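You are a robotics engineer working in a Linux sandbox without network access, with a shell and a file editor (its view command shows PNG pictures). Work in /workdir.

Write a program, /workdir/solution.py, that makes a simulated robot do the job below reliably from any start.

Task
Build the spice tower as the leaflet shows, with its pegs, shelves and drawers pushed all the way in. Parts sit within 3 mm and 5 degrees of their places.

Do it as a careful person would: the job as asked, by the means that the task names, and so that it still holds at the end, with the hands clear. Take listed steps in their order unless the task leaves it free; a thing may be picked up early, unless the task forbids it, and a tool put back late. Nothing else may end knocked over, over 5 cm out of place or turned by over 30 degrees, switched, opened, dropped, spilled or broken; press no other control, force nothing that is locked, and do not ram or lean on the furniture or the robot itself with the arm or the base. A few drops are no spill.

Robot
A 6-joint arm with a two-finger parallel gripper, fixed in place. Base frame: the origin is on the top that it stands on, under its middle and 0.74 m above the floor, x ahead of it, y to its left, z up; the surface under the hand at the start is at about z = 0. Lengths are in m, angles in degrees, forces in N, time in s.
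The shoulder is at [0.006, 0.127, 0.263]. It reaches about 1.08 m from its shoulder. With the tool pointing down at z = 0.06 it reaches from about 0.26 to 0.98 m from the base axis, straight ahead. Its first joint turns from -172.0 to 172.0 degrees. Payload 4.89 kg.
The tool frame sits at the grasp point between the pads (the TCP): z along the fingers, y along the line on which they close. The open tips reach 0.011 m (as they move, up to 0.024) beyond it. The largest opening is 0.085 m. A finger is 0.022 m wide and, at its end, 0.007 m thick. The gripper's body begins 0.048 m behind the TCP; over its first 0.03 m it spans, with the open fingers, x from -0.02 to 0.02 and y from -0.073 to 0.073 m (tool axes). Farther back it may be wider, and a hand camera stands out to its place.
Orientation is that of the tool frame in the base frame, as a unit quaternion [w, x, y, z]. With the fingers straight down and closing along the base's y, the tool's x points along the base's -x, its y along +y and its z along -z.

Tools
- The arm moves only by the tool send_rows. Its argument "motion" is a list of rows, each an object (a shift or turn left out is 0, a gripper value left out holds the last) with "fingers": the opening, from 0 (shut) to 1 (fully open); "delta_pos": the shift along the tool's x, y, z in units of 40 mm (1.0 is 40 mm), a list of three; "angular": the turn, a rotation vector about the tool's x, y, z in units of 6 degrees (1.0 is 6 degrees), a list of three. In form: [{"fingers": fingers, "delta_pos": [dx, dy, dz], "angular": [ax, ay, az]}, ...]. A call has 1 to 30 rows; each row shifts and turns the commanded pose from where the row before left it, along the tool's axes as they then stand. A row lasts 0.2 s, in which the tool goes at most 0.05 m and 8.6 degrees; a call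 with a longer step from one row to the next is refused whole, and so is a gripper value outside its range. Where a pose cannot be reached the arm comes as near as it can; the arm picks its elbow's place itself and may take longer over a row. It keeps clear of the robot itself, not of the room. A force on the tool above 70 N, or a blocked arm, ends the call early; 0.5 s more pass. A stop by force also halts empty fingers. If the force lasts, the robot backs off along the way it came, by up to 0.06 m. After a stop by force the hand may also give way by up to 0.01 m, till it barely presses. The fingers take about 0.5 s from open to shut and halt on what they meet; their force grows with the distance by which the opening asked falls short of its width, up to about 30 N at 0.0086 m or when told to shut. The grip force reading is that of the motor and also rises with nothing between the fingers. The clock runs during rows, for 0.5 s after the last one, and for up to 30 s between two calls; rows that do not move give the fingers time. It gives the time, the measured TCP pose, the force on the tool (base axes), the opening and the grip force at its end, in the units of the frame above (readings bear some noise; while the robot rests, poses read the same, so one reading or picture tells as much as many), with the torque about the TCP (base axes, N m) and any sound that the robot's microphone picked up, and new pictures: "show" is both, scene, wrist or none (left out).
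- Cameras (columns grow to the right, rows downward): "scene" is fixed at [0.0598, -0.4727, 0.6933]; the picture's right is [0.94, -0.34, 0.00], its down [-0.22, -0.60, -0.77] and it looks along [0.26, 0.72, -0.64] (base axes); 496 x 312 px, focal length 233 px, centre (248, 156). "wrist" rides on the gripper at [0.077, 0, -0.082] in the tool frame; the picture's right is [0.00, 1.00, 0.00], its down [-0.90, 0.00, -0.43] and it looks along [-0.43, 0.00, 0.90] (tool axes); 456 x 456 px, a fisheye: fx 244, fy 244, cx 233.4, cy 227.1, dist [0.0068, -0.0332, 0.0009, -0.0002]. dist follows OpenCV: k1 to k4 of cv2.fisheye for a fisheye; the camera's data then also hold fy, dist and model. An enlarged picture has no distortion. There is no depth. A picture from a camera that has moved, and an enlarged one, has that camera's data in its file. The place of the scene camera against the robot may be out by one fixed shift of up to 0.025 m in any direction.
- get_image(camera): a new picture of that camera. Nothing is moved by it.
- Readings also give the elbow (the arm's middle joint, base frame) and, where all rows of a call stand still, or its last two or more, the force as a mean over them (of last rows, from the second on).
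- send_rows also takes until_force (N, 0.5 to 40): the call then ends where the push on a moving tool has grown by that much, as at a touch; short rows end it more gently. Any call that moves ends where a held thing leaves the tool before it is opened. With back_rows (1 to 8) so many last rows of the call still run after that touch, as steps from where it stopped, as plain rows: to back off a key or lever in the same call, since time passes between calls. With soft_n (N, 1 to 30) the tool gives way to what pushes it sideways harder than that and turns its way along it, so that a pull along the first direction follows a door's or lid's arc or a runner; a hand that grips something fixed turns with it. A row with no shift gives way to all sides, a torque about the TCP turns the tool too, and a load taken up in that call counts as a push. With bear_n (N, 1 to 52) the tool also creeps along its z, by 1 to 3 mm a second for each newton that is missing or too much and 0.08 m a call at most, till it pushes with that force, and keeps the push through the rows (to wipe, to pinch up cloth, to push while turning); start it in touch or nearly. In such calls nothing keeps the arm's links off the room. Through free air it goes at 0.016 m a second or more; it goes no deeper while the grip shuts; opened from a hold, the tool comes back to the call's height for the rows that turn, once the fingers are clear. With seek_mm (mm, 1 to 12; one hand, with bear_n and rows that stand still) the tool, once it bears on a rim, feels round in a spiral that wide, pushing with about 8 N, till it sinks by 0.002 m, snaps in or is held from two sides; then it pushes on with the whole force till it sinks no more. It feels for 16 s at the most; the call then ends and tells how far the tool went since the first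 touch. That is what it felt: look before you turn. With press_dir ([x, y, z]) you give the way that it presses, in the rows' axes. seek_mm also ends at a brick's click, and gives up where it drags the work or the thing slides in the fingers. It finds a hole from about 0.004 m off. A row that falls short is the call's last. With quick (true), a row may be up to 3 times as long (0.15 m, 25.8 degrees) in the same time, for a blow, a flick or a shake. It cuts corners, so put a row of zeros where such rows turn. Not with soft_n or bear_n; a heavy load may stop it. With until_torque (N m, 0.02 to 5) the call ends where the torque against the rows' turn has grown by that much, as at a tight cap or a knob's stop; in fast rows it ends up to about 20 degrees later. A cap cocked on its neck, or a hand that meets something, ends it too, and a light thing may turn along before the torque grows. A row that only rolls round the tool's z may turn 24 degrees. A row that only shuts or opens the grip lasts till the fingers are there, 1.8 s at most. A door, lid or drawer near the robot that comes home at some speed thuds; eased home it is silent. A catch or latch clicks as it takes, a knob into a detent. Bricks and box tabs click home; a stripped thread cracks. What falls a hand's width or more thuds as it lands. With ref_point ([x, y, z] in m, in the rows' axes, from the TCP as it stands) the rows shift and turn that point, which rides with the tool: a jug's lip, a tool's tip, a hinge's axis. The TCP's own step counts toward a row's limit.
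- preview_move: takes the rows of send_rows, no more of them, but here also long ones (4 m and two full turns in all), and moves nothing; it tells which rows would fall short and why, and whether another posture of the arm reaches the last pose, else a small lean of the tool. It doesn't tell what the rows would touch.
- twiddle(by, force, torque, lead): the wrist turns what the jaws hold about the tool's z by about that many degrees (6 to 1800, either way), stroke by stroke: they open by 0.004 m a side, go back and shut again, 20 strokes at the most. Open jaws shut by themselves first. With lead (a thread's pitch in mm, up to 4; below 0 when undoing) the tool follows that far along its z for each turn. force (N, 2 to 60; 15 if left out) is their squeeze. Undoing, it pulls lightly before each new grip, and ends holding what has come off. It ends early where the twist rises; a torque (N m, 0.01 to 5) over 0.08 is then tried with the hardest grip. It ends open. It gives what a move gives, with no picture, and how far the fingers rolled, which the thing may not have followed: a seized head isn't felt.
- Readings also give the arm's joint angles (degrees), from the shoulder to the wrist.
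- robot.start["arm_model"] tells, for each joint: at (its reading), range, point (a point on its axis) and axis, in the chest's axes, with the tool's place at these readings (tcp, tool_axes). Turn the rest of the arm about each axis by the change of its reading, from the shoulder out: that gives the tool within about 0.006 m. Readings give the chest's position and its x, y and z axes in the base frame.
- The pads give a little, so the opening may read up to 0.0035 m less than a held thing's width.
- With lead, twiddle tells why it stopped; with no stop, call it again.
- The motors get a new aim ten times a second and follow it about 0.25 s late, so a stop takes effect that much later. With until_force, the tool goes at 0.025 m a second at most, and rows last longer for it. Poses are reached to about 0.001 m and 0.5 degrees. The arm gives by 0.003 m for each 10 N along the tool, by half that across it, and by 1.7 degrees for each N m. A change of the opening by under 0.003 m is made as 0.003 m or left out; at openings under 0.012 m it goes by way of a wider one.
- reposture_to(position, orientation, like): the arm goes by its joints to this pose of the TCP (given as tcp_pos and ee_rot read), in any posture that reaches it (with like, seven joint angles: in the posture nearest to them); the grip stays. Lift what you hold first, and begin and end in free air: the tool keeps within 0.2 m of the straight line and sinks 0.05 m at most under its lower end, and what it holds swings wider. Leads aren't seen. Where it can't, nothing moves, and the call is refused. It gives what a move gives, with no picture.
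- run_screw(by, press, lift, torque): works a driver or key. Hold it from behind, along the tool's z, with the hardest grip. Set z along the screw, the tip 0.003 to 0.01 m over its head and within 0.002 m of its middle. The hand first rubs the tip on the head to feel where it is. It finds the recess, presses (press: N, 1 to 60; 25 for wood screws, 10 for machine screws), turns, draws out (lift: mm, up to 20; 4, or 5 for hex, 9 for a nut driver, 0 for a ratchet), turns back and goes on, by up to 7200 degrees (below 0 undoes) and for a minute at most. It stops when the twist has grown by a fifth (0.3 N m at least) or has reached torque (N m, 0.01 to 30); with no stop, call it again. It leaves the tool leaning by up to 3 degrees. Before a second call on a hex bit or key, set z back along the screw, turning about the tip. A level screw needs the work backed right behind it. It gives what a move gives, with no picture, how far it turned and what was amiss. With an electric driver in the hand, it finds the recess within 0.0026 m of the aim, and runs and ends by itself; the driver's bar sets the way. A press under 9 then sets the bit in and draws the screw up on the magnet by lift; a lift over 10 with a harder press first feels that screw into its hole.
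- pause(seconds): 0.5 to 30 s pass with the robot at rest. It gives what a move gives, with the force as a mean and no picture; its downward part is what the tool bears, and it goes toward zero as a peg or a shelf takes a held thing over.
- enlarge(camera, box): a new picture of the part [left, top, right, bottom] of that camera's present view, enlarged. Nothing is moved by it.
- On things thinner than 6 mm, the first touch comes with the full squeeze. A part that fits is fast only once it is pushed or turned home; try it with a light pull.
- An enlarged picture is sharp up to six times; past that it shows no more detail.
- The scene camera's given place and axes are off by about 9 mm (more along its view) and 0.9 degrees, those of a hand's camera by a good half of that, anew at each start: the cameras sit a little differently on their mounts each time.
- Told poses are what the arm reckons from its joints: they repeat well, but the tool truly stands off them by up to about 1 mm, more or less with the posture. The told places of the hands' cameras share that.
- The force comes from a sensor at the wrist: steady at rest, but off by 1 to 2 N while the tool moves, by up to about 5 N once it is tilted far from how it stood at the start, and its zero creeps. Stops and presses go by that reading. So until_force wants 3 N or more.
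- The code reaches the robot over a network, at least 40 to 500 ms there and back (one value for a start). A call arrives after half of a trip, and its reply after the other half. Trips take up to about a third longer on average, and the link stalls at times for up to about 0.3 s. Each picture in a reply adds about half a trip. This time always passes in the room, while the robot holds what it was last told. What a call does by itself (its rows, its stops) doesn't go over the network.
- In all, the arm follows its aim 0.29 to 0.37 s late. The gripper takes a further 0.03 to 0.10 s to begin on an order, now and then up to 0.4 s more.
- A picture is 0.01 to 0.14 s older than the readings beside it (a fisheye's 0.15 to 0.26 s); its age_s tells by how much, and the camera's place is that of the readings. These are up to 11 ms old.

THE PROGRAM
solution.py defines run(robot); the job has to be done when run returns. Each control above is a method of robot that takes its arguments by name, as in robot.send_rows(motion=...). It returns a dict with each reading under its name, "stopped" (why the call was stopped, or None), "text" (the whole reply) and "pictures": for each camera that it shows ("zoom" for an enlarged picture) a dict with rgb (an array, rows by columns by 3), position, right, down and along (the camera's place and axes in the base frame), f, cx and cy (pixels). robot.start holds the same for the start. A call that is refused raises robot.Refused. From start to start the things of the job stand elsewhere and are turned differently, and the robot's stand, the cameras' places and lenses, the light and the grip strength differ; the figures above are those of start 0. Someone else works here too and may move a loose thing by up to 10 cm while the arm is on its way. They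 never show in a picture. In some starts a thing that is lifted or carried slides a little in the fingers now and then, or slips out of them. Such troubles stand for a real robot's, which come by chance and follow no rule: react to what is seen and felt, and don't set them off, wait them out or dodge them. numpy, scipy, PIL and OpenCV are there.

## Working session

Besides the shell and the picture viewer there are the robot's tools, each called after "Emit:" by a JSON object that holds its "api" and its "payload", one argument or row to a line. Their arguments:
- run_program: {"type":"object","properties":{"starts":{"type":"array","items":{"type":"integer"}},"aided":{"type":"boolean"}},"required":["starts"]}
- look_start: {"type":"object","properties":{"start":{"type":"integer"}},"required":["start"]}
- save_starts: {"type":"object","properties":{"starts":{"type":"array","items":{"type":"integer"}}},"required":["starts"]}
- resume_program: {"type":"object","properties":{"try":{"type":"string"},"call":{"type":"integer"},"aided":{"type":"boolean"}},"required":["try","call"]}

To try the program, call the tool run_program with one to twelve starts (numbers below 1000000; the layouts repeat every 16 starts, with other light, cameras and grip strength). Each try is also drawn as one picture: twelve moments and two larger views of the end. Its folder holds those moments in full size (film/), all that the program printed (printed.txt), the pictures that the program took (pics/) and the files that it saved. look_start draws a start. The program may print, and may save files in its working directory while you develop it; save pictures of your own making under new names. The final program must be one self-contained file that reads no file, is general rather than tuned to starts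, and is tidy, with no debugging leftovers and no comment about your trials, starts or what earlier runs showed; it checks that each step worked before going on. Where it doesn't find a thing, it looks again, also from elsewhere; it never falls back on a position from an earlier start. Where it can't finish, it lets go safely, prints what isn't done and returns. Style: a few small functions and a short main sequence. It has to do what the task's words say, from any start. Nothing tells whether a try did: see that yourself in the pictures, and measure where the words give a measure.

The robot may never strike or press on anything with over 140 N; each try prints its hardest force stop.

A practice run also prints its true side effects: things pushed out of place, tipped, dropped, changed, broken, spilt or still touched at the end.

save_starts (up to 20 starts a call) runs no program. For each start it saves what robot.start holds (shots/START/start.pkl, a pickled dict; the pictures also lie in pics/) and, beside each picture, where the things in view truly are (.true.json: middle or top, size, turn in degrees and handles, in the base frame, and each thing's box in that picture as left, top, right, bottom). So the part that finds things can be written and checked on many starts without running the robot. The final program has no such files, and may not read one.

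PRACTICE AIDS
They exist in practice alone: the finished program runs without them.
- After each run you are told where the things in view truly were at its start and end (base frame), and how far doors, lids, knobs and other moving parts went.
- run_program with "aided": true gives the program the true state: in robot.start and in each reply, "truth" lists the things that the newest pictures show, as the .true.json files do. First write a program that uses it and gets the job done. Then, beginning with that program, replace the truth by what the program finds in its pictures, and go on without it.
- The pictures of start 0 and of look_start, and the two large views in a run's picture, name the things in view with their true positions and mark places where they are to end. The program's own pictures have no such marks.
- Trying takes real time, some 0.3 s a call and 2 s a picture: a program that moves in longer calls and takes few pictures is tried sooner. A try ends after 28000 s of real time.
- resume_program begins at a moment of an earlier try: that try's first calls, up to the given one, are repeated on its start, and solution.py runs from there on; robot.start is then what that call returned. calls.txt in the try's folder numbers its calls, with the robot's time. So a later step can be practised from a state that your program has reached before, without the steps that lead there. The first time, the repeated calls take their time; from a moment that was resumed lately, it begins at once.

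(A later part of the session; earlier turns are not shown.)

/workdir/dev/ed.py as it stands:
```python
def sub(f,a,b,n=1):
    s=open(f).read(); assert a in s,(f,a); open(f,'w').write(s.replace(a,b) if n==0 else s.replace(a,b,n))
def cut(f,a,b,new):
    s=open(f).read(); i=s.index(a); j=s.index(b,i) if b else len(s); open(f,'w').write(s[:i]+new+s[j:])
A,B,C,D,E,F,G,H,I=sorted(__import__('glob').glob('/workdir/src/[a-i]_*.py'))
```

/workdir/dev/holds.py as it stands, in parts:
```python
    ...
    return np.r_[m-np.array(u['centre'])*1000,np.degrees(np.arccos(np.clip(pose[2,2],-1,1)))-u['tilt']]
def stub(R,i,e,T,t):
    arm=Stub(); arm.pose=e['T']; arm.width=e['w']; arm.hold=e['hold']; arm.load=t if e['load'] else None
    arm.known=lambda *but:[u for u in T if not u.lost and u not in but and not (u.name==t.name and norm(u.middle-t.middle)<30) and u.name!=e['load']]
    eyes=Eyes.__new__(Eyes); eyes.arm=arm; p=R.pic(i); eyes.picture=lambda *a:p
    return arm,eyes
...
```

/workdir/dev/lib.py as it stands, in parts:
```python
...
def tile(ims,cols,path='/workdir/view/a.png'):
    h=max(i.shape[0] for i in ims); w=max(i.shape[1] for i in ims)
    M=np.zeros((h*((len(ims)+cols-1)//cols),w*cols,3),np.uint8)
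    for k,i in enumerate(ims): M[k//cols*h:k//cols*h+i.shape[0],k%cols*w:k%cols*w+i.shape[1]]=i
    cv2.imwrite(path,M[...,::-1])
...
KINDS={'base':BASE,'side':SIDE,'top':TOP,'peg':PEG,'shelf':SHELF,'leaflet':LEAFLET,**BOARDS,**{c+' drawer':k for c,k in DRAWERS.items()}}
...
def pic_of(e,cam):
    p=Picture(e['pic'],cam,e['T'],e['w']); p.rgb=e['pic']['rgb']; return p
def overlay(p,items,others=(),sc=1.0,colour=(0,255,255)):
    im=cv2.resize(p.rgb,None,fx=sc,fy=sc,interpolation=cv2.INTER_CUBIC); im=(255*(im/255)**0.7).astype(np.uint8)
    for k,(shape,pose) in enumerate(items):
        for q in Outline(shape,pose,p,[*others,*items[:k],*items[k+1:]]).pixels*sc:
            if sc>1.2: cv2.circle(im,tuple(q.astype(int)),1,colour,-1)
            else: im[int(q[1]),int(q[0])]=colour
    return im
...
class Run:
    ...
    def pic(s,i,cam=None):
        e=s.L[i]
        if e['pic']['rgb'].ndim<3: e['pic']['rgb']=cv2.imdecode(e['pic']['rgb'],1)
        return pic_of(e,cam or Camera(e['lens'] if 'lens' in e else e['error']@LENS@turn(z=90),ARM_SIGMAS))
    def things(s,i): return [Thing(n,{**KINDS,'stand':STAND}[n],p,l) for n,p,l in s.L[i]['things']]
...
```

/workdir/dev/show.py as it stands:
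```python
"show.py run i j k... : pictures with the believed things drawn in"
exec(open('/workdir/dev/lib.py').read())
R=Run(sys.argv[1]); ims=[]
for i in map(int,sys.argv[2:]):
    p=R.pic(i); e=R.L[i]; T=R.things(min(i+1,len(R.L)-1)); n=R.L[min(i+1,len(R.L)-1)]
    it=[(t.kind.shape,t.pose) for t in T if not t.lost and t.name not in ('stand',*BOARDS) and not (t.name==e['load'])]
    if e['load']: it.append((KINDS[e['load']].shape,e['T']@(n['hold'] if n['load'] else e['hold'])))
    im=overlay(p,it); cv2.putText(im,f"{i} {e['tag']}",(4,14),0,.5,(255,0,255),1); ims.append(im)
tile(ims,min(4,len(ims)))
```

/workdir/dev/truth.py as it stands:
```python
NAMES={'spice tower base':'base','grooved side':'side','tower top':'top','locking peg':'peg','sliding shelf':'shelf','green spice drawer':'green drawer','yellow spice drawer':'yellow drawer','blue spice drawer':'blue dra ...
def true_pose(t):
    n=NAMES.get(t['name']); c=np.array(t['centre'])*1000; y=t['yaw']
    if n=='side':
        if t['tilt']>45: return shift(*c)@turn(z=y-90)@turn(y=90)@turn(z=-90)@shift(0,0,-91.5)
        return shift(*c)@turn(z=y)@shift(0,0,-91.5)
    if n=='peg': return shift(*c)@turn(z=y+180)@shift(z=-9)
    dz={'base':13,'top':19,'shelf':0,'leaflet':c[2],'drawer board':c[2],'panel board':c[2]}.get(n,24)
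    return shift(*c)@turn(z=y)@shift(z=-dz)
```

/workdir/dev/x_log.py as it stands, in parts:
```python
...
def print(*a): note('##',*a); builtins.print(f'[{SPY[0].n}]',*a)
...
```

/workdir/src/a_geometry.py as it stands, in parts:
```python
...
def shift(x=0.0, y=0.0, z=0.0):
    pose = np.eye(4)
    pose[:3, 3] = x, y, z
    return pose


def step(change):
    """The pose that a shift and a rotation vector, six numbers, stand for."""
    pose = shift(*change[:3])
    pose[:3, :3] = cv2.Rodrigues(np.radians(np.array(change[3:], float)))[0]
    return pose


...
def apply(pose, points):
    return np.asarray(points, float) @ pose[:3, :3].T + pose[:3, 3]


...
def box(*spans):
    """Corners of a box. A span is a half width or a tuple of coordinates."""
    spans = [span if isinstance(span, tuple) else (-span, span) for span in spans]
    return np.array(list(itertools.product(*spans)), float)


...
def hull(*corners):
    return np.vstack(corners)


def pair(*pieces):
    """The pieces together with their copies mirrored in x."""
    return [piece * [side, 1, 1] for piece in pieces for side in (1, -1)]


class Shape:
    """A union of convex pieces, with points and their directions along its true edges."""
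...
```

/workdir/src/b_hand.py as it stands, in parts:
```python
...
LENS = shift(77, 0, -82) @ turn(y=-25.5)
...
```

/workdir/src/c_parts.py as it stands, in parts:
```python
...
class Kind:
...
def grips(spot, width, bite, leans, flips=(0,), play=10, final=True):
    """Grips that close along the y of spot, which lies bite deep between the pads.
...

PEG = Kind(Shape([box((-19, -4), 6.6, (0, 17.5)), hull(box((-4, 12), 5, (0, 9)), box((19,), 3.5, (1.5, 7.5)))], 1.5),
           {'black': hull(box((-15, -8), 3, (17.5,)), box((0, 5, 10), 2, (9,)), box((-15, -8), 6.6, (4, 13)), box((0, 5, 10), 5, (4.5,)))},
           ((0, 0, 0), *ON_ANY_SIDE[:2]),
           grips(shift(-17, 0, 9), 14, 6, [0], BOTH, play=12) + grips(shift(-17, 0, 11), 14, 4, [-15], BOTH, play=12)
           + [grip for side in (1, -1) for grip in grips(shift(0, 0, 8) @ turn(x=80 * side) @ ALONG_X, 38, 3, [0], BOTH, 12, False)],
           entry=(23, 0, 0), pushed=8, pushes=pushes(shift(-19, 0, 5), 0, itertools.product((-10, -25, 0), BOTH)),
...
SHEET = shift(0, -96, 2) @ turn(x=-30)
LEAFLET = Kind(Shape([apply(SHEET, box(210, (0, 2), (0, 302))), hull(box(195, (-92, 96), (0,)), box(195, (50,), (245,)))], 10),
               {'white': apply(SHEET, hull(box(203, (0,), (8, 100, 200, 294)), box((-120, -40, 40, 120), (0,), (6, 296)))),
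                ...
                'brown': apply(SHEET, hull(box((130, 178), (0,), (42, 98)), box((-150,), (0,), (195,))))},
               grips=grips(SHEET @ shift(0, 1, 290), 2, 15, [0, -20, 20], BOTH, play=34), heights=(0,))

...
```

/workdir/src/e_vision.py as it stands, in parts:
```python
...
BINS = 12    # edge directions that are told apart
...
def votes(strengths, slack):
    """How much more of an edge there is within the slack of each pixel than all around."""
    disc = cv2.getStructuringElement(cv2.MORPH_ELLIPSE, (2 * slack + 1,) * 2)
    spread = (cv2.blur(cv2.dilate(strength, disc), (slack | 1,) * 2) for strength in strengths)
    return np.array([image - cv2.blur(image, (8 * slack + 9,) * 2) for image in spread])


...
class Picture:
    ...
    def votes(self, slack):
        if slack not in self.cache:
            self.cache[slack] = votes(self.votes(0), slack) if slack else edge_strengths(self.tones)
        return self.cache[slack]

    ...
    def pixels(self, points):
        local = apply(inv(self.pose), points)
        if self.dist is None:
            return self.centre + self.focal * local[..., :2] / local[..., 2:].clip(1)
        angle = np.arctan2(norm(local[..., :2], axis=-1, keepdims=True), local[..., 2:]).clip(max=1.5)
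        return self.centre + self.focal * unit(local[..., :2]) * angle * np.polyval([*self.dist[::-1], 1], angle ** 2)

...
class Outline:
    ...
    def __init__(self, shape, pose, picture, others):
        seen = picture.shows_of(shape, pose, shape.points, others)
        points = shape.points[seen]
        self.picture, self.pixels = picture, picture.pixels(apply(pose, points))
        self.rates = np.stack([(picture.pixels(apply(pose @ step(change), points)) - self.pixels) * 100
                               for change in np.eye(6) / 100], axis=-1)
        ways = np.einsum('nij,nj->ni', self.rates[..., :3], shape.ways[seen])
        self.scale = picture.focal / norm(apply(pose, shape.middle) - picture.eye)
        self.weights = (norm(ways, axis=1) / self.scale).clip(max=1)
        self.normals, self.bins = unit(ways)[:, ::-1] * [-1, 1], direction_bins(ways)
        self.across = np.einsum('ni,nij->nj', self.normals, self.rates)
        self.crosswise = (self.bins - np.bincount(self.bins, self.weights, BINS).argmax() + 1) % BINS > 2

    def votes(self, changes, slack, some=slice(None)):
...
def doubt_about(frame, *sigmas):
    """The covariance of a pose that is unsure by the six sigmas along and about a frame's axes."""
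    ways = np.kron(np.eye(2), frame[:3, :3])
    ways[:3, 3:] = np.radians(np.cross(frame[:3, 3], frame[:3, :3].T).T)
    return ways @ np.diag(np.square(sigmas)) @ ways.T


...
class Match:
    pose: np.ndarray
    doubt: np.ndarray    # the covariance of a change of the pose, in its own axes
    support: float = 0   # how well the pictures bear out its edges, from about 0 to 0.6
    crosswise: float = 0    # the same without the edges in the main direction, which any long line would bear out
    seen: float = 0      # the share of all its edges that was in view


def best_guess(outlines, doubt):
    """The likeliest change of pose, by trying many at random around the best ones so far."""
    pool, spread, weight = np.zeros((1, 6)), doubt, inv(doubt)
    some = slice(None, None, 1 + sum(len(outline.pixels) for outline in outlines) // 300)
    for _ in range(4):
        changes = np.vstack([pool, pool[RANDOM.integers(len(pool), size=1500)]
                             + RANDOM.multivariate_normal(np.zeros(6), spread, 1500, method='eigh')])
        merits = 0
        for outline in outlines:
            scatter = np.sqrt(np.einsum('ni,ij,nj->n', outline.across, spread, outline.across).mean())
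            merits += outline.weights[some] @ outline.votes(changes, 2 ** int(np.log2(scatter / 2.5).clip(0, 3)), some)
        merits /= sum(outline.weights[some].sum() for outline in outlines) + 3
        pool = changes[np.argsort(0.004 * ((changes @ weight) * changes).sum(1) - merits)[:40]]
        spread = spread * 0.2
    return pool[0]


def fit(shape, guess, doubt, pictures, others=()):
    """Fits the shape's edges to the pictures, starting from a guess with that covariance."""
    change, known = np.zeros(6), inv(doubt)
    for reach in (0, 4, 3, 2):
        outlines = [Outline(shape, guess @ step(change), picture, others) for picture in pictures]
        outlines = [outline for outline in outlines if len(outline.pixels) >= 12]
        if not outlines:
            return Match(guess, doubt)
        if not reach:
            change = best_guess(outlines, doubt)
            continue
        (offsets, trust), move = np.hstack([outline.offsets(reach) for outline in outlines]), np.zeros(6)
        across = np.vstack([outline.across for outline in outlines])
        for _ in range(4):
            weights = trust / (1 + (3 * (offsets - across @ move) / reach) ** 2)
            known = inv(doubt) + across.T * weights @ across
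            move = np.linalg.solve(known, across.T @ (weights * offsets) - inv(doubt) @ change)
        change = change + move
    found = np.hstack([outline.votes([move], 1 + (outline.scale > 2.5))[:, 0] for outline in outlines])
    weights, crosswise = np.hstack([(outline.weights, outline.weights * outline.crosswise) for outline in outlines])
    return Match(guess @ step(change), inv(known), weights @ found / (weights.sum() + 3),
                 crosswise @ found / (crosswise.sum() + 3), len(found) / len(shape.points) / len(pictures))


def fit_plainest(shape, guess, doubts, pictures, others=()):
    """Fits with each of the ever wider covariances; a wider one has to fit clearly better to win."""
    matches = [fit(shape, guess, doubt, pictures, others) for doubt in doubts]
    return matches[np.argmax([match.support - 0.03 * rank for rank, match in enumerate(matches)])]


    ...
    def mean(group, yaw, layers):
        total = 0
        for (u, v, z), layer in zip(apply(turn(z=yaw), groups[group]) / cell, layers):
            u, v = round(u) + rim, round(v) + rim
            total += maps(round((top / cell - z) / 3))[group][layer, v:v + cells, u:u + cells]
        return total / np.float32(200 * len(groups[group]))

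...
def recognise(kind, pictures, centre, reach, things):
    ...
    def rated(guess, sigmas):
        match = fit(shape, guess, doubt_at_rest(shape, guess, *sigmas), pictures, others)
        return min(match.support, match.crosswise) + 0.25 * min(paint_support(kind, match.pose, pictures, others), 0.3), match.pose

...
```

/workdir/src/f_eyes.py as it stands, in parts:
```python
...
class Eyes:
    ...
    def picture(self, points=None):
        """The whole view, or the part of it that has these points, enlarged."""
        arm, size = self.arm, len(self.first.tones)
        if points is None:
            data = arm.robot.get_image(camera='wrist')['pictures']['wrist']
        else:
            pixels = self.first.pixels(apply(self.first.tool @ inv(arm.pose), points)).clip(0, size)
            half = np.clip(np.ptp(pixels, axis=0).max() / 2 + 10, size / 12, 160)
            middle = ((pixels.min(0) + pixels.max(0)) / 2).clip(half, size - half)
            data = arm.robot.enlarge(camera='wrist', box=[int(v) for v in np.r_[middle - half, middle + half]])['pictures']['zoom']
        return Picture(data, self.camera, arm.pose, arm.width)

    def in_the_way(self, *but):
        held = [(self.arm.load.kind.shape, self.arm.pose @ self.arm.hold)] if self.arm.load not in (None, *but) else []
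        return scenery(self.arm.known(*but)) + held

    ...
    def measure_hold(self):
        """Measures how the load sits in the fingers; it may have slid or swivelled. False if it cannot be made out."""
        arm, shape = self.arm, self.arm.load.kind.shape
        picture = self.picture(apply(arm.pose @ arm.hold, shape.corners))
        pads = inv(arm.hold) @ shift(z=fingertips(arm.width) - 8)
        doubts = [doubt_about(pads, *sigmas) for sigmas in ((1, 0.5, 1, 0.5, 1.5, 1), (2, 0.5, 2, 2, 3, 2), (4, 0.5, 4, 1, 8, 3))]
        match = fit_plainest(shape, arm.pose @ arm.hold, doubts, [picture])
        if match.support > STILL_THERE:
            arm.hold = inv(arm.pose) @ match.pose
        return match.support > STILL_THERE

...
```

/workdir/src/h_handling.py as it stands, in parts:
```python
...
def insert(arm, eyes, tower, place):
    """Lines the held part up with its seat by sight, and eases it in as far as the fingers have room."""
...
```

View /workdir/view/a.png

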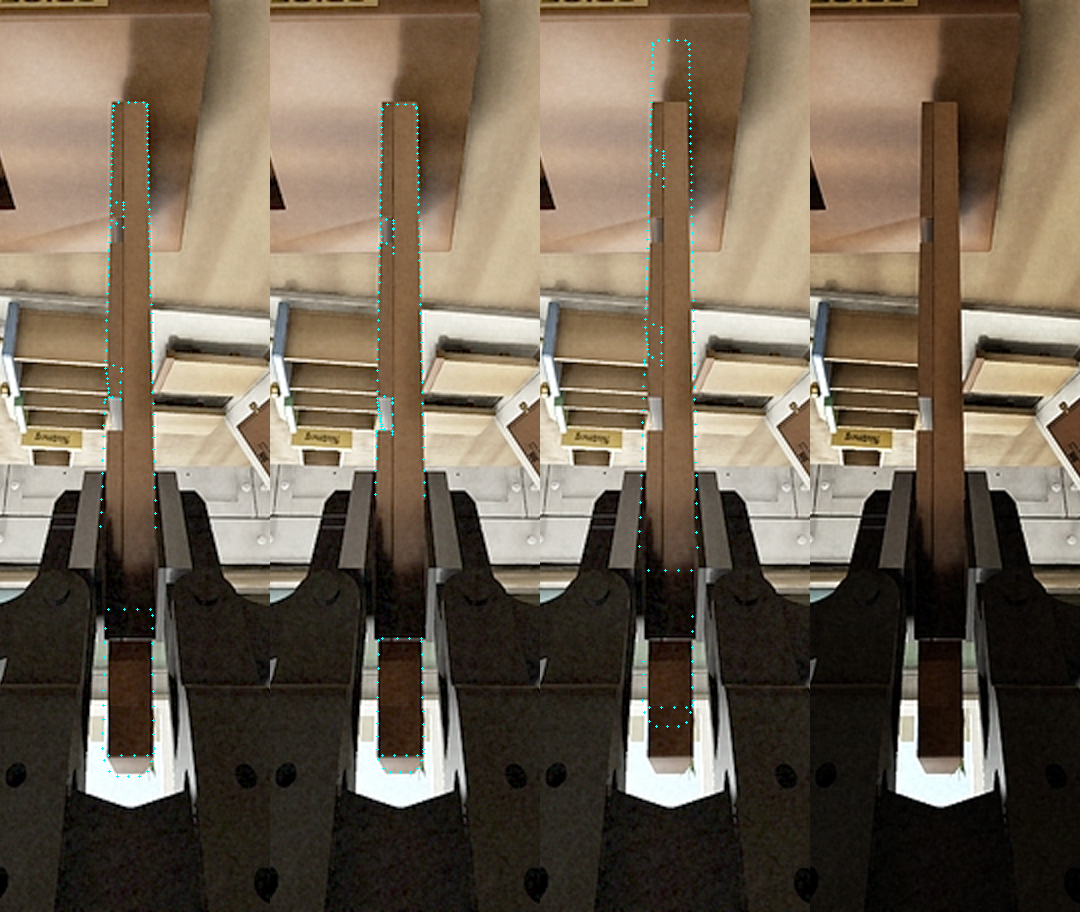

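```bash
cd /workdir && cat > dev/h2.py <<'E'
exec(open('/workdir/dev/holds.py').read())
ims=[];raw=[]
for d,i in (('019_start1',74),('019_start14',114),('019_start0',84),('019_start5',136)):
    R=Run(d); e=R.L[i]; p=R.pic(i)
    pose=e['T']@e['hold'] if e['load'] else min((t for t in R.things(i) if t.name=='peg'),key=lambda t:norm(t.middle-e['T'][:3,3])).pose
    ims.append(overlay(p,[(PEG.shape,pose)])); raw.append(overlay(p,[])); print(p.rgb.shape,p.focal,e['w'])
tile(raw+ims,4)
E
python dev/h2.py
```

```text
(456, 456, 3) 1172.8 26.5
(456, 456, 3) 1270.1 26.5
(456, 456, 3) 1315.7 14.0
(456, 456, 3) 972.3 13.899999999999999
```

View /workdir/view/a.png

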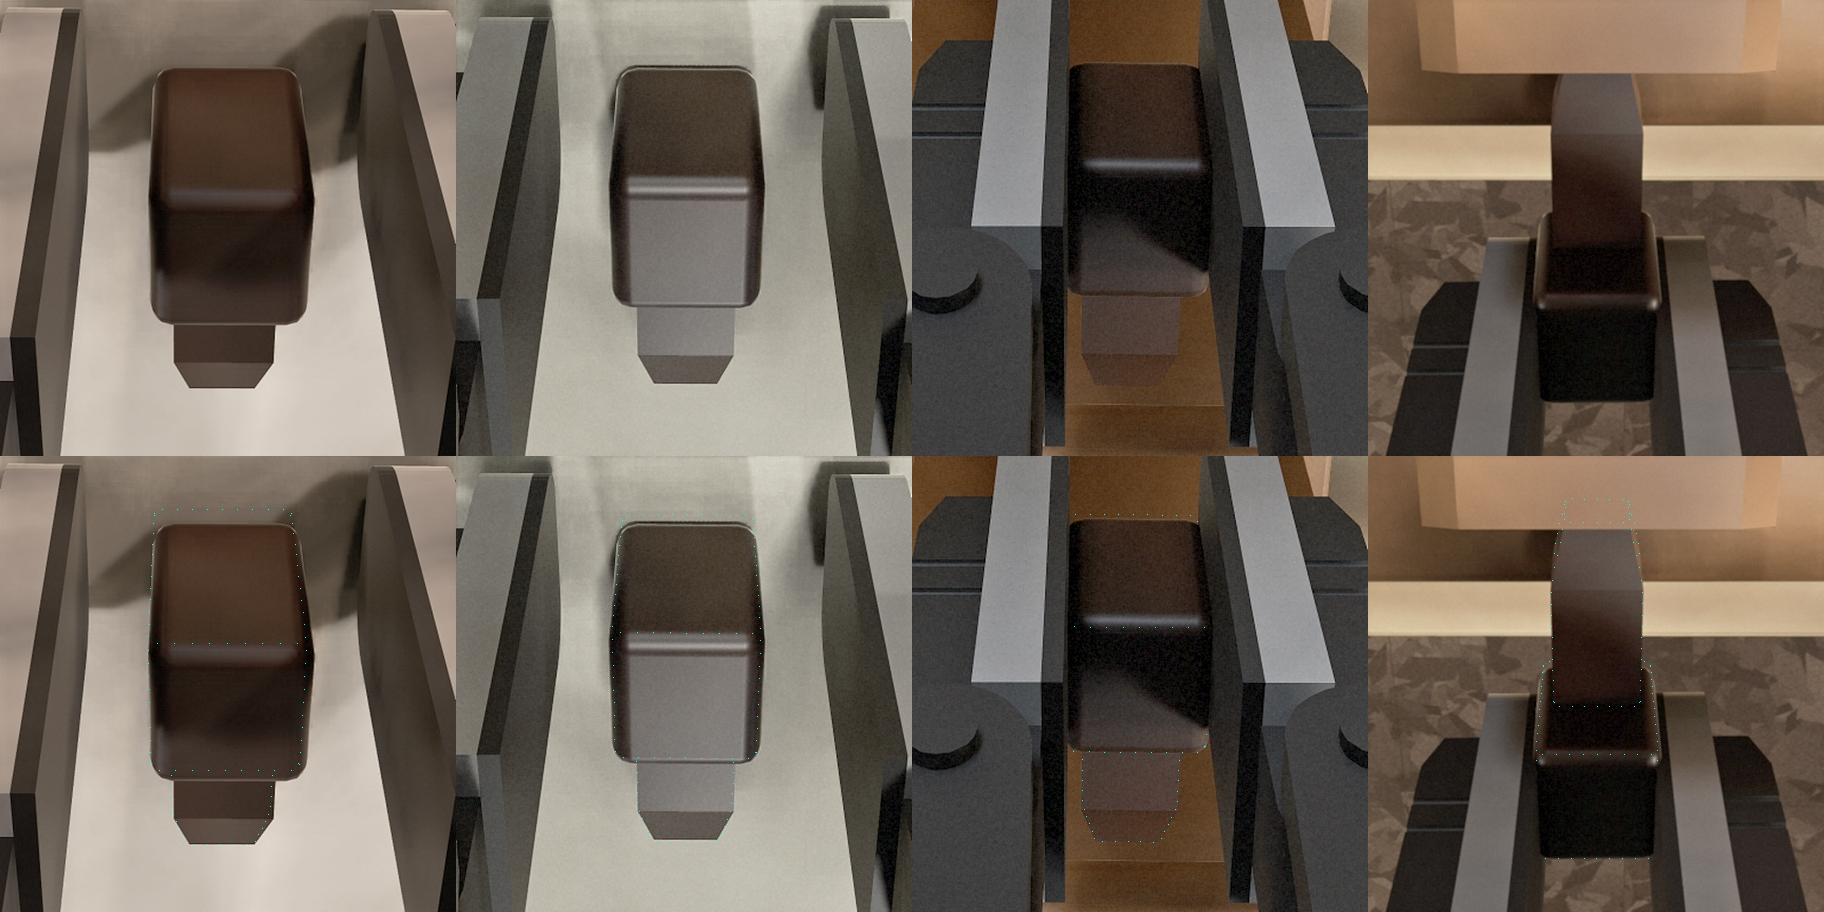

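```bash
cd /workdir && python - <<'E'
exec(open('dev/lib.py').read())
for d in ('019_start5','019_start14'):
    R=Run(d); print([(i,round(e['w'],1)) for i,e in enumerate(R.L) if e['load']=='leaflet'])
E
python dev/show.py 019_start5 11 15 16 25
```

```text
[(16, 2.9), (17, 2.9), (20, 2.9), (21, 2.9), (24, 2.9), (25, 2.9), (206, 2.9), (207, 2.9), (212, 2.9), (213, 2.9), (218, 2.9), (219, 2.9)]
[(12, 2.7), (13, 0.0), (19, 2.7), (20, 2.7), (139, 2.7), (140, 2.7)]
```

View /workdir/view/a.png

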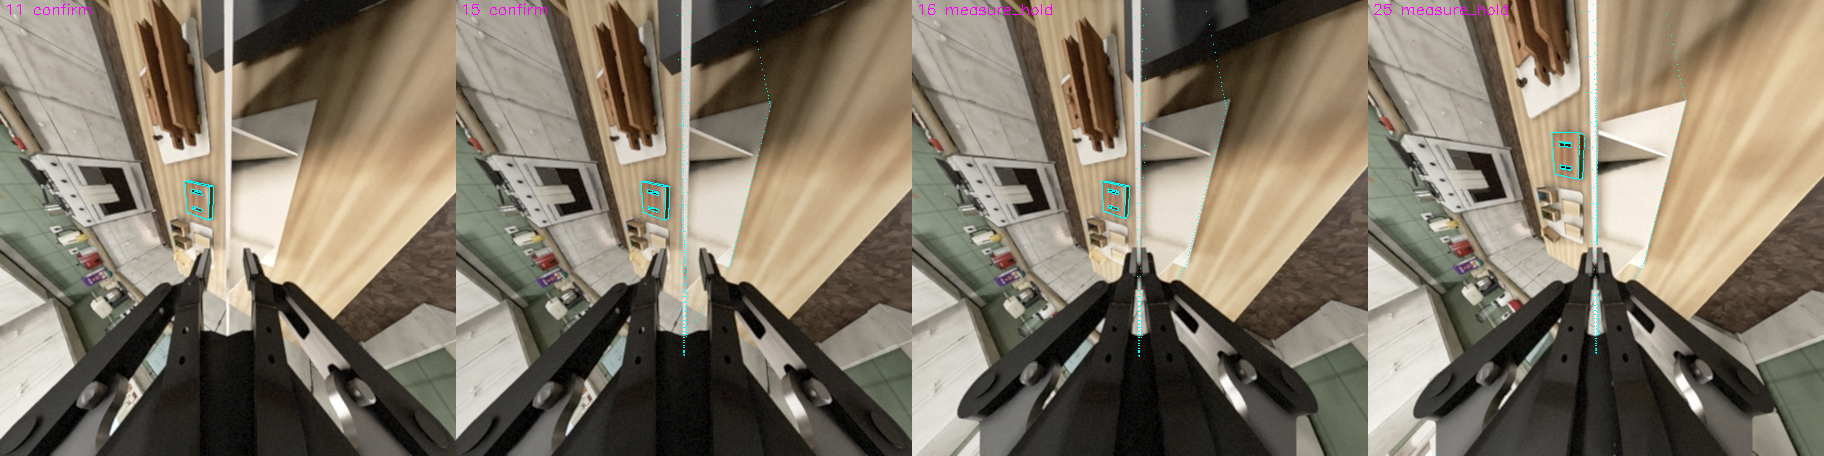

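```bash
cd /workdir && cat > dev/h3.py <<'E'
exec(open('/workdir/dev/lib.py').read())
R=Run('019_start5')
def back(i,px,axis,val):
    p=R.pic(i); L=[t for t in R.things(i+1) if t.name=='leaflet'][0].pose
    def f(x): return p.pixels(apply(L,np.insert(x,axis,val)))-px
    return np.insert(least_squares(f,[100.,50.]).x,axis,val)
print(back(15,(297,155),2,2),back(15,(315,101),2,2),back(15,(232,131),2,2))
P=[i for i,e in enumerate(R.L) if e['tag']=='spot' and i<30 or e['tag']=='discover']
print([(i,e['tag']) for i,e in enumerate(R.L[:30])])
tile([overlay(R.pic(i),[],sc=1.5) for i in (2,3,5,12)],4)
E
python dev/h3.py
```

```text
[-121.11   85.82    2.  ] [-202.92   94.25    2.  ] [-185.46  -76.7     2.  ]
[(0, ''), (1, ''), (2, ''), (3, ''), (4, ''), (5, ''), (6, ''), (7, ''), (8, ''), (9, ''), (10, 'confirm'), (11, 'confirm'), (12, 'spot'), (13, 'spot'), (14, 'confirm'), (15, 'confirm'), (16, 'measure_hold'), (17, 'measure_hold'), (18, 'confirm'), (19, 'confirm'), (20, 'measure_hold'), (21, 'measure_hold'), (22, 'confirm'), (23, 'confirm'), (24, 'measure_hold'), (25, 'measure_hold'), (26, ''), (27, ''), (28, ''), (29, '')]
```

View /workdir/view/a.png

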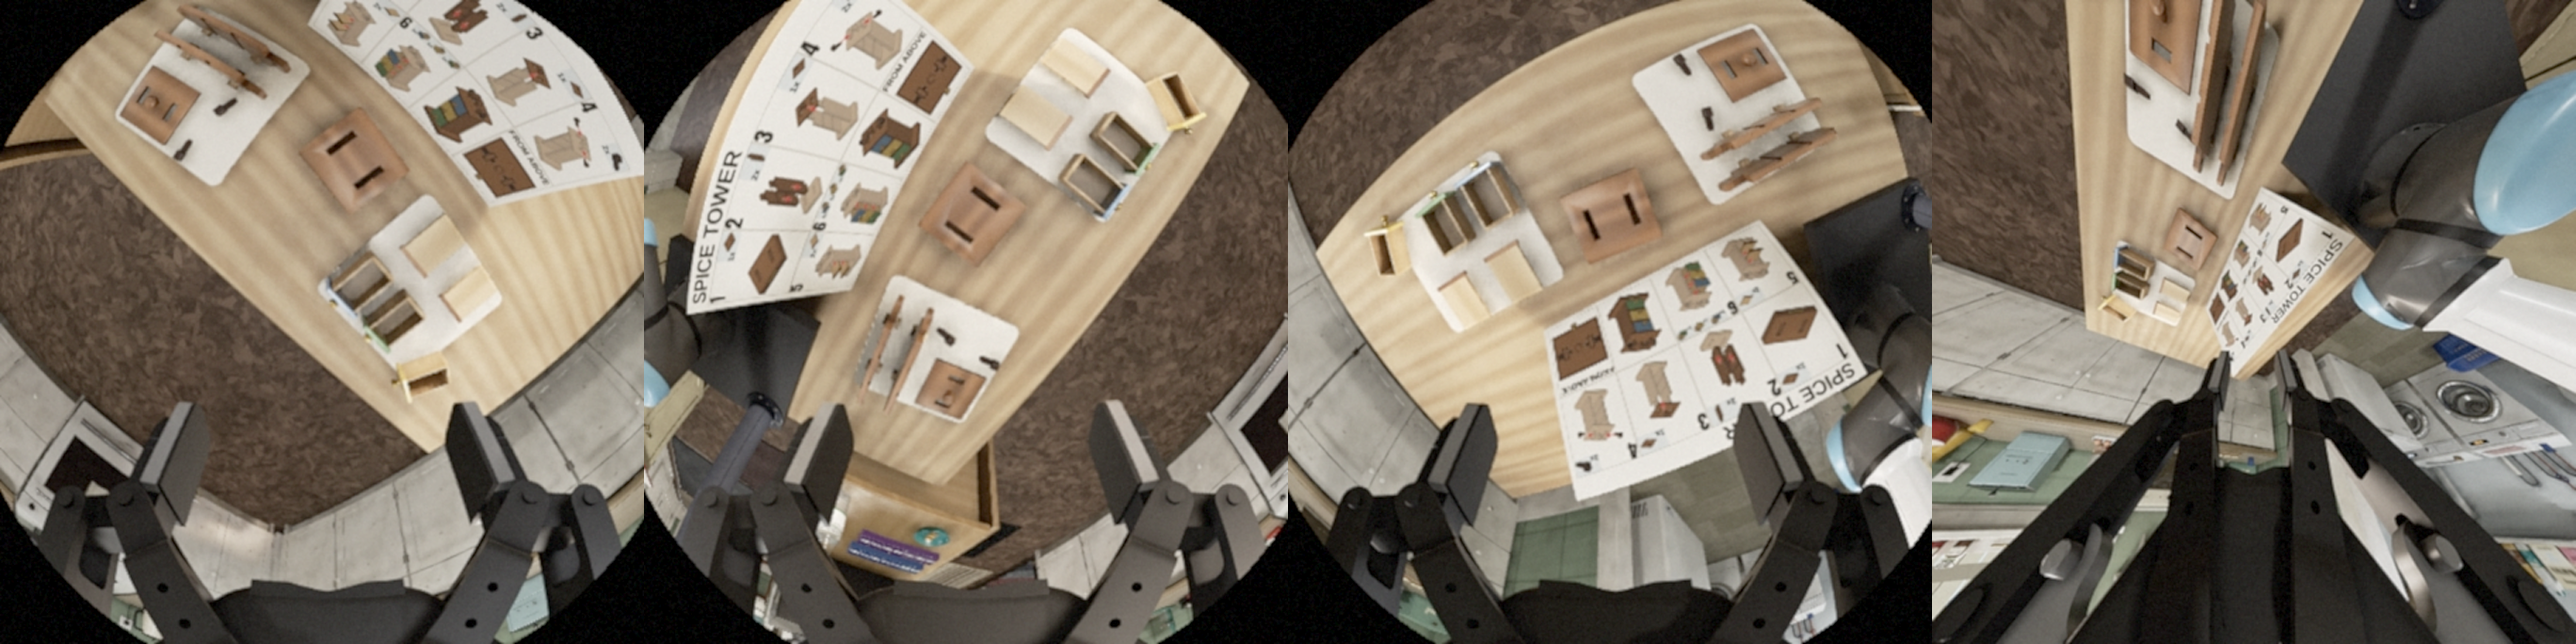

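```bash
cd /workdir && python - <<'E'
exec(open('dev/h3.py').read().split('print(')[0])
print(back(15,(232,131),0,-121))
exec(open('dev/ed.py').read())
sub(C,"""LEAFLET = Kind(Shape([apply(SHEET, box(210, (0, 2), (0, 302))), hull(box(195, (-92, 96), (0,)), box(195, (50,), (245,)))], 10),""",
"""LEAFLET = Kind(Shape([apply(SHEET, box(210, (0, 3), (0, 302))), box(204, (-92, 95), (0, 2)),
                      *pair(hull(box((120, 122), (-90, 86), (2,)), box((120, 122), (-8,), (148,))))], 10),""")
sub(C,"grips(SHEET @ shift(0, 1, 290), 2, 15,","grips(SHEET @ shift(0, 1.5, 290), 3, 15,")
sub(C,"box((-19, -4), 6.6, (0, 17.5))","box((-18.6, -4.3), 6.8, (0.3, 17.6))")
sub(E,"""        self.crosswise = (self.bins - np.bincount(self.bins, self.weights, BINS).argmax() + 1) % BINS > 2
""","""        self.crosswise = self.weights * ((self.bins - np.bincount(self.bins, self.weights, BINS).argmax() + 1) % BINS > 2)
        self.shares = self.weights / (self.weights.sum() + 3) + self.crosswise / (self.crosswise.sum() + 3)
""")
sub(E,"""    support: float = 0   # how well the pictures bear out its edges, from about 0 to 0.6
    crosswise: float = 0    # the same without the edges in the main direction, which any long line would bear out
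""","""    support: float = 0   # how well the pictures bear out its edges, the crosswise ones too; about 0 to 0.6
""")
sub(E,"""            merits += outline.weights[some] @ outline.votes(changes, 2 ** int(np.log2(scatter / 2.5).clip(0, 3)), some)
        merits /= sum(outline.weights[some].sum() for outline in outlines) + 3
""","""            merits += outline.shares[some] @ outline.votes(changes, 2 ** int(np.log2(scatter / 2.5).clip(0, 3)), some)
        merits /= sum(outline.shares[some].sum() for outline in outlines)
""")
sub(E,"""    weights, crosswise = np.hstack([(outline.weights, outline.weights * outline.crosswise) for outline in outlines])
    return Match(guess @ step(change), inv(known), weights @ found / (weights.sum() + 3),
                 crosswise @ found / (crosswise.sum() + 3), len(found) / len(shape.points) / len(pictures))
""","""    weights = np.hstack([(outline.weights, outline.crosswise) for outline in outlines])
    return Match(guess @ step(change), inv(known), (weights @ found / (weights.sum(1) + 3)).min(),
                 len(found) / len(shape.points) / len(pictures))
""")
sub(E,"min(match.support, match.crosswise) + 0.25","match.support + 0.25")
sub(F,"half = np.clip(np.ptp(pixels, axis=0).max() / 2 + 10, size / 12, 160)",
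"""distance = norm(apply(inv(arm.pose @ LENS), points), axis=1).mean()
            half = min(max(np.ptp(pixels, axis=0).max() / 2 + 10, 50 * self.first.focal / distance), 160)""")
sub(F,"""        doubts = [doubt_about(pads, *sigmas) for sigmas in ((1, 0.5, 1, 0.5, 1.5, 1), (2, 0.5, 2, 2, 3, 2), (4, 0.5, 4, 1, 8, 3))]
        match = fit_plainest(shape, arm.pose @ arm.hold, doubts, [picture])
""","""        doubts = [doubt_about(pads, slide, 0.5, slide, 0.7, swivel, 1 + swivel / 4) for slide, swivel in ((1, 1.5), (7, 1), (1.5, 7), (5, 7))]
        match = fit_plainest(shape, arm.pose @ arm.hold, doubts, [picture], self.in_the_way(arm.load))
""")
sub(E,"match.support - 0.03 * rank for","match.support - 0.03 * np.sqrt(rank) for")
# replay: emulate the limited enlargement
sub('dev/holds.py',"p=R.pic(i); eyes.picture","p=limited(R,i,t); eyes.picture")
sub('dev/holds.py',"def stub(","""def limited(R,i,t):
    p=R.pic(i); k=4.5/(p.focal/norm(t.middle-p.eye))
    if k>=1: return p
    e=R.L[i]; d=dict(e['pic']); n=round(456*k); k=n/456
    d['rgb']=cv2.resize(d['rgb'],(n,n),interpolation=cv2.INTER_AREA); d['f']*=k; d['cx']*=k; d['cy']*=k
    return pic_of({**e,'pic':d},p.camera)
def stub(""")
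E
RUNS="017_start4 017_start9 019_start0 019_start1 019_start5 019_start9 019_start10 019_start14"; (for k in side peg leaflet; do for t in measure_hold confirm; do echo "-- $k $t"; python dev/holds.py $k $t $RUNS; done; done) > /tmp/a.txt & (for k in top shelf drawer base; do for t in measure_hold confirm; do echo "-- $k $t"; python dev/holds.py $k $t $RUNS; done; done) > /tmp/b.txt; wait; cat /tmp/a.txt /tmp/b.txt
```

```text
[-121.     28.54  203.61]
-- side measure_hold
66 support pct [23.  32.5 48.  54. ] err [1.  1.4 2.1]
-- side confirm
019_start14 77 False [11] [-2.1  0.6  8.9 -0.2]
019_start14 78 False [16] [-0.9  0.5  8.7  0. ]
32 support pct [11.  26.1 49.  52.9] err [1.1 1.7 9.1]
-- peg measure_hold
017_start4 126 True [47, 49, 46, 44] [-0.3  0.4 -3.4  1.2]
017_start4 127 True [48, 48, 50, 48] [-0.2 -0.1 -2.7 -0.9]
017_start4 129 True [47, 46, 47, 47] [ 0.4 -0.1 -2.7 -0.9]
019_start0 95 True [27, 27, 34, 40] [ 0.8 -0.4 -2.7 -0.6]
019_start0 97 True [20, 23, 27, 28] [ 1.5  0.1 -1.8 -1. ]
019_start0 101 True [29, 26, 43, 44] [ 0.9  0.8 -2.   1.1]
019_start1 94 True [34, 39, 34, 39] [ 1.2 -1.3 -2.3 -1.8]
019_start5 120 True [30, 30, 31, 35] [ 0.1 -0.7 -1.3 -2.8]
019_start5 122 True [30, 29, 34, 38] [-0.4 -1.7 -2.7 -0.9]
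019_start5 124 True [28, 28, 31, 32] [ 0.3 -1.6 -1.3 -2.8]
019_start5 143 True [29, 33, 40, 38] [-0.6  0.9 -1.5  3. ]
019_start9 91 True [42, 41, 47, 47] [ 1.3  0.5 -2.   2. ]
37 support pct [28.  31.6 39.  47. ] err [1.9 2.8 3.5]
-- peg confirm
017_start4 124 True [38] [-0.3  0.1 -2.9  1.4]
017_start4 125 True [36] [ 0.3 -0.  -2.8  1.4]
019_start0 73 True [32] [ 2.1  0.8 -2.7  0.1]
019_start0 74 False [0] [-68.  -65.4   7.2 -90. ]
019_start0 81 True [29] [ 1.1 -0.  -2.2  0.1]
019_start0 82 True [43] [ 1.4  0.  -2.1  0.1]
019_start1 74 True [41] [-1.5  0.9 -1.6  0.1]
019_start10 88 True [36] [-1.3 -1.1 -1.7  0.1]
46 support pct [ 0.  32.5 39.  47.5] err [ 1.7  2.4 94.6]
-- leaflet measure_hold
019_start5 16 False [19, 19, 19, 20] [-2.9 -1.5  1.7 -0.2]
019_start5 17 False [18, 19, 18, 19] [-2.8 -2.1  2.1  0.1]
019_start5 20 False [18, 19, 19, 18] [-4.2 -1.4  2.8 -0.3]
019_start5 21 False [17, 19, 17, 19] [-4.3 -1.9  3.1 -0.5]
019_start5 24 False [17, 19, 18, 19] [-5.3 -2.5  1.4 -0.2]
019_start5 25 False [19, 20, 20, 22] [-8.3 -0.9  0.9 -0.7]
019_start5 206 False [16, 19, 17, 19] [-0.5 -1.   2.5 -0.8]
019_start5 207 True [16, 20, 17, 20] [-5.7  0.8  3.5  0.7]
019_start5 212 False [16, 19, 16, 19] [-1.8 -2.   2.6 -0.1]
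019_start5 213 False [17, 19, 17, 19] [-2.4 -1.9  2.5 -0.5]
019_start5 218 False [18, 19, 18, 18] [-1.1 -2.2  2.3 -0.2]
019_start5 219 False [17, 19, 17, 20] [-0.1 -2.3  1.8 -0.8]
019_start14 12 False [17, 20, 18, 20] [-0.  -1.8  0.7 -0.4]
019_start14 13 False [8, 9, 10, 9] [-49.2  14.8  24.9   0.6]
019_start14 19 False [15, 18, 15, 16] [-1.6 -1.9  1.9 -0.1]
019_start14 20 False [15, 18, 15, 18] [-1.7  0.3  0.5 -0.7]
019_start14 139 False [17, 17, 17, 17] [-1.  -3.9 -1.  -0.9]
019_start14 140 False [17, 18, 17, 17] [ 1.8 -1.3 -2.3 -0.7]
18 support pct [10.  17.7 19.  20. ] err [ 3.9  7.2 57.1]
-- leaflet confirm
019_start5 10 False [11] [-3.7  1.9 -0.2  0. ]
019_start5 11 False [18] [-2.6 -0.7 -0.1  0.7]
019_start5 14 False [12] [-1.6  0.4  2.   0.2]
019_start5 15 False [19] [-3.  -0.7  2.1  0.8]
019_start5 18 False [14] [-4.4 -0.6  1.7  0.6]
019_start5 19 False [18] [-4.6 -0.4  1.2  0.7]
019_start5 22 False [12] [-5.1 -0.9  1.9  0.5]
019_start5 23 False [20] [-5.3 -0.7  1.3  0.7]
019_start5 204 False [15] [-1.2  0.4  2.   0.3]
019_start5 205 False [17] [-1.2  0.2  1.8  0.9]
019_start5 210 False [15] [-1.7  0.5  1.9  0.3]
019_start5 211 False [19] [-1.4 -0.9  1.8  0.7]
019_start5 216 False [13] [-0.8  0.6  1.9  0.3]
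019_start5 217 False [20] [-0.9 -0.3  1.7  0.7]
019_start14 10 False [14] [ 0.3 -0.2  0.1  0. ]
019_start14 11 False [17] [-0.1 -0.3 -0.4  0.6]
019_start14 14 False [4] [-47.7   3.6  22.2   0.2]
019_start14 17 False [15] [-0.2  0.2  0.6  0.1]
019_start14 18 True [20] [-2.6  0.2  0.9  1. ]
019_start14 137 False [15] [-0.1  3.  -2.6 -0.7]
019_start14 138 True [20] [-2.8  0.2 -1.8 -0.2]
21 support pct [ 4. 12. 15. 20.] err [ 2.7  5.5 52.7]
-- top measure_hold
019_start10 80 True [37, 37, 37, 37] [-1.3 -0.6 -2.1  0.4]
23 support pct [33.  34.  36.  40.8] err [1.3 2.  2.5]
-- top confirm
019_start10 78 True [41] [-1.3 -0.5 -2.2  0.2]
019_start10 79 True [39] [-1.7 -0.3 -2.1  0.3]
18 support pct [35.  36.7 40.  42. ] err [1.4 2.  2.7]
-- shelf measure_hold
017_start4 147 False [18, 15, -2, 19] [-0.3  0.5 -0.6  2.6]
017_start4 148 False [-7, -5, -5, -3] [ 1.2 -1.2  0.5 -1.8]
017_start4 150 False [-3, 0, 8, 4] [ 1.1 -1.4  0.2 -1.9]
017_start4 152 False [-2, 2, 0, 1] [ 1.5 -1.2  0.4 -1.9]
017_start4 156 False [4, 7, 4, 8] [ 1.4 -1.5 -0.1 -1.8]
017_start4 158 False [4, 6, 10, 19] [ 1.2 -0.7  0.8 -1.6]
017_start4 160 False [5, 6, 4, 7] [-1.7 -1.  -0.2  1.5]
017_start4 163 False [-4, -4, -3, -8] [-1.7 -2.5 -0.1  1.1]
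017_start4 164 False [-2, -5, -3, -3] [ 2.5 -0.   0.8 -1.8]
017_start4 168 False [-1, -3, -1, -4] [ 2.5  0.   0.6 -1.9]
017_start4 170 False [-3, -5, -3, -6] [ 2.3 -0.6  0.6 -1.9]
017_start4 172 False [-1, -3, -3, 13] [ 2.5 -0.   1.2 -1.7]
017_start4 174 False [-3, -5, -3, -5] [ 2.5 -0.2  1.  -1.7]
017_start4 176 False [-7, -8, -7, -6] [-1.7 -2.2  0.5  1.2]
30 support pct [-6.  -3.  22.5 44.1] err [1.1 2.7 3. ]
-- shelf confirm
017_start4 145 True [26] [-0.1  0.2  0.1  3.5]
017_start4 146 True [30] [0.3 0.7 0.1 3.5]
017_start4 161 False [13] [-0.9 -0.5  0.9  3.3]
017_start4 162 False [7] [-0.8 -0.3  0.9  3.1]
017_start4 177 False [8] [-1.8 -2.9  1.8  3. ]
13 support pct [ 7.   9.  41.  50.8] err [0.7 1.4 3.9]
-- drawer measure_hold
017_start4 216 True [36, 35, 35, 35] [-2.4 -1.9 -0.2  0.2]
017_start4 234 True [35, 35, 35, 35] [-2.4 -1.2 -0.5  0.4]
017_start4 236 True [35, 35, 35, 35] [-1.8 -1.5 -1.   0.3]
017_start4 244 True [37, 37, 37, 38] [-1.4 -2.1 -0.9  0.4]
017_start4 246 True [36, 36, 36, 37] [-1.4 -1.8 -0.9  0.2]
019_start5 177 True [35, 35, 35, 35] [ 2.2 -0.1 -1.   0.1]
019_start5 191 True [32, 32, 30, 30] [ 2.4 -0.  -0.9  0.2]
21 support pct [26. 32. 36. 39.] err [2.  2.7 3. ]
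-- drawer confirm
017_start4 198 False [-1] [-65.2 -12.7  -1.7   0.2]
017_start4 231 True [41] [-1.   2.2 -1.2  0.2]
017_start4 232 True [34] [-1.1  2.3 -0.8  0.2]
017_start4 241 True [43] [ 0.1  1.9 -1.4  0.2]
017_start4 242 True [35] [-0.   2.1 -1.2  0.1]
17 support pct [-1.  31.6 36.  42.4] err [ 2.1  2.6 66.4]
-- base measure_hold
13 support pct [42.  43.  46.  49.8] err [1.1 1.5 2.3]
-- base confirm
14 support pct [29.  29.6 41.  49.1] err [1.1 1.4 1.6]
```

```bash
cd /workdir && python - <<'E'
exec(open('dev/ed.py').read())
sub(C,"box((120, 122), (-8,), (148,))","box((120, 122), (22,), (200,))")
exec(open('/workdir/dev/holds.py').read())
ims=[]
for d,i in (('017_start4',148),('017_start4',163),('019_start5',[i for i,e in enumerate(Run('019_start5').L) if e['load']=='shelf'][1]),('019_start5',16)):
    R=Run(d); e=R.L[i]; p=R.pic(i)
    ims.append(overlay(p,[(KINDS[e['load']].shape,e['T']@R.L[i]['hold'])],sc=1.0))
tile(ims,4)
E
```

```text
(no output)
```

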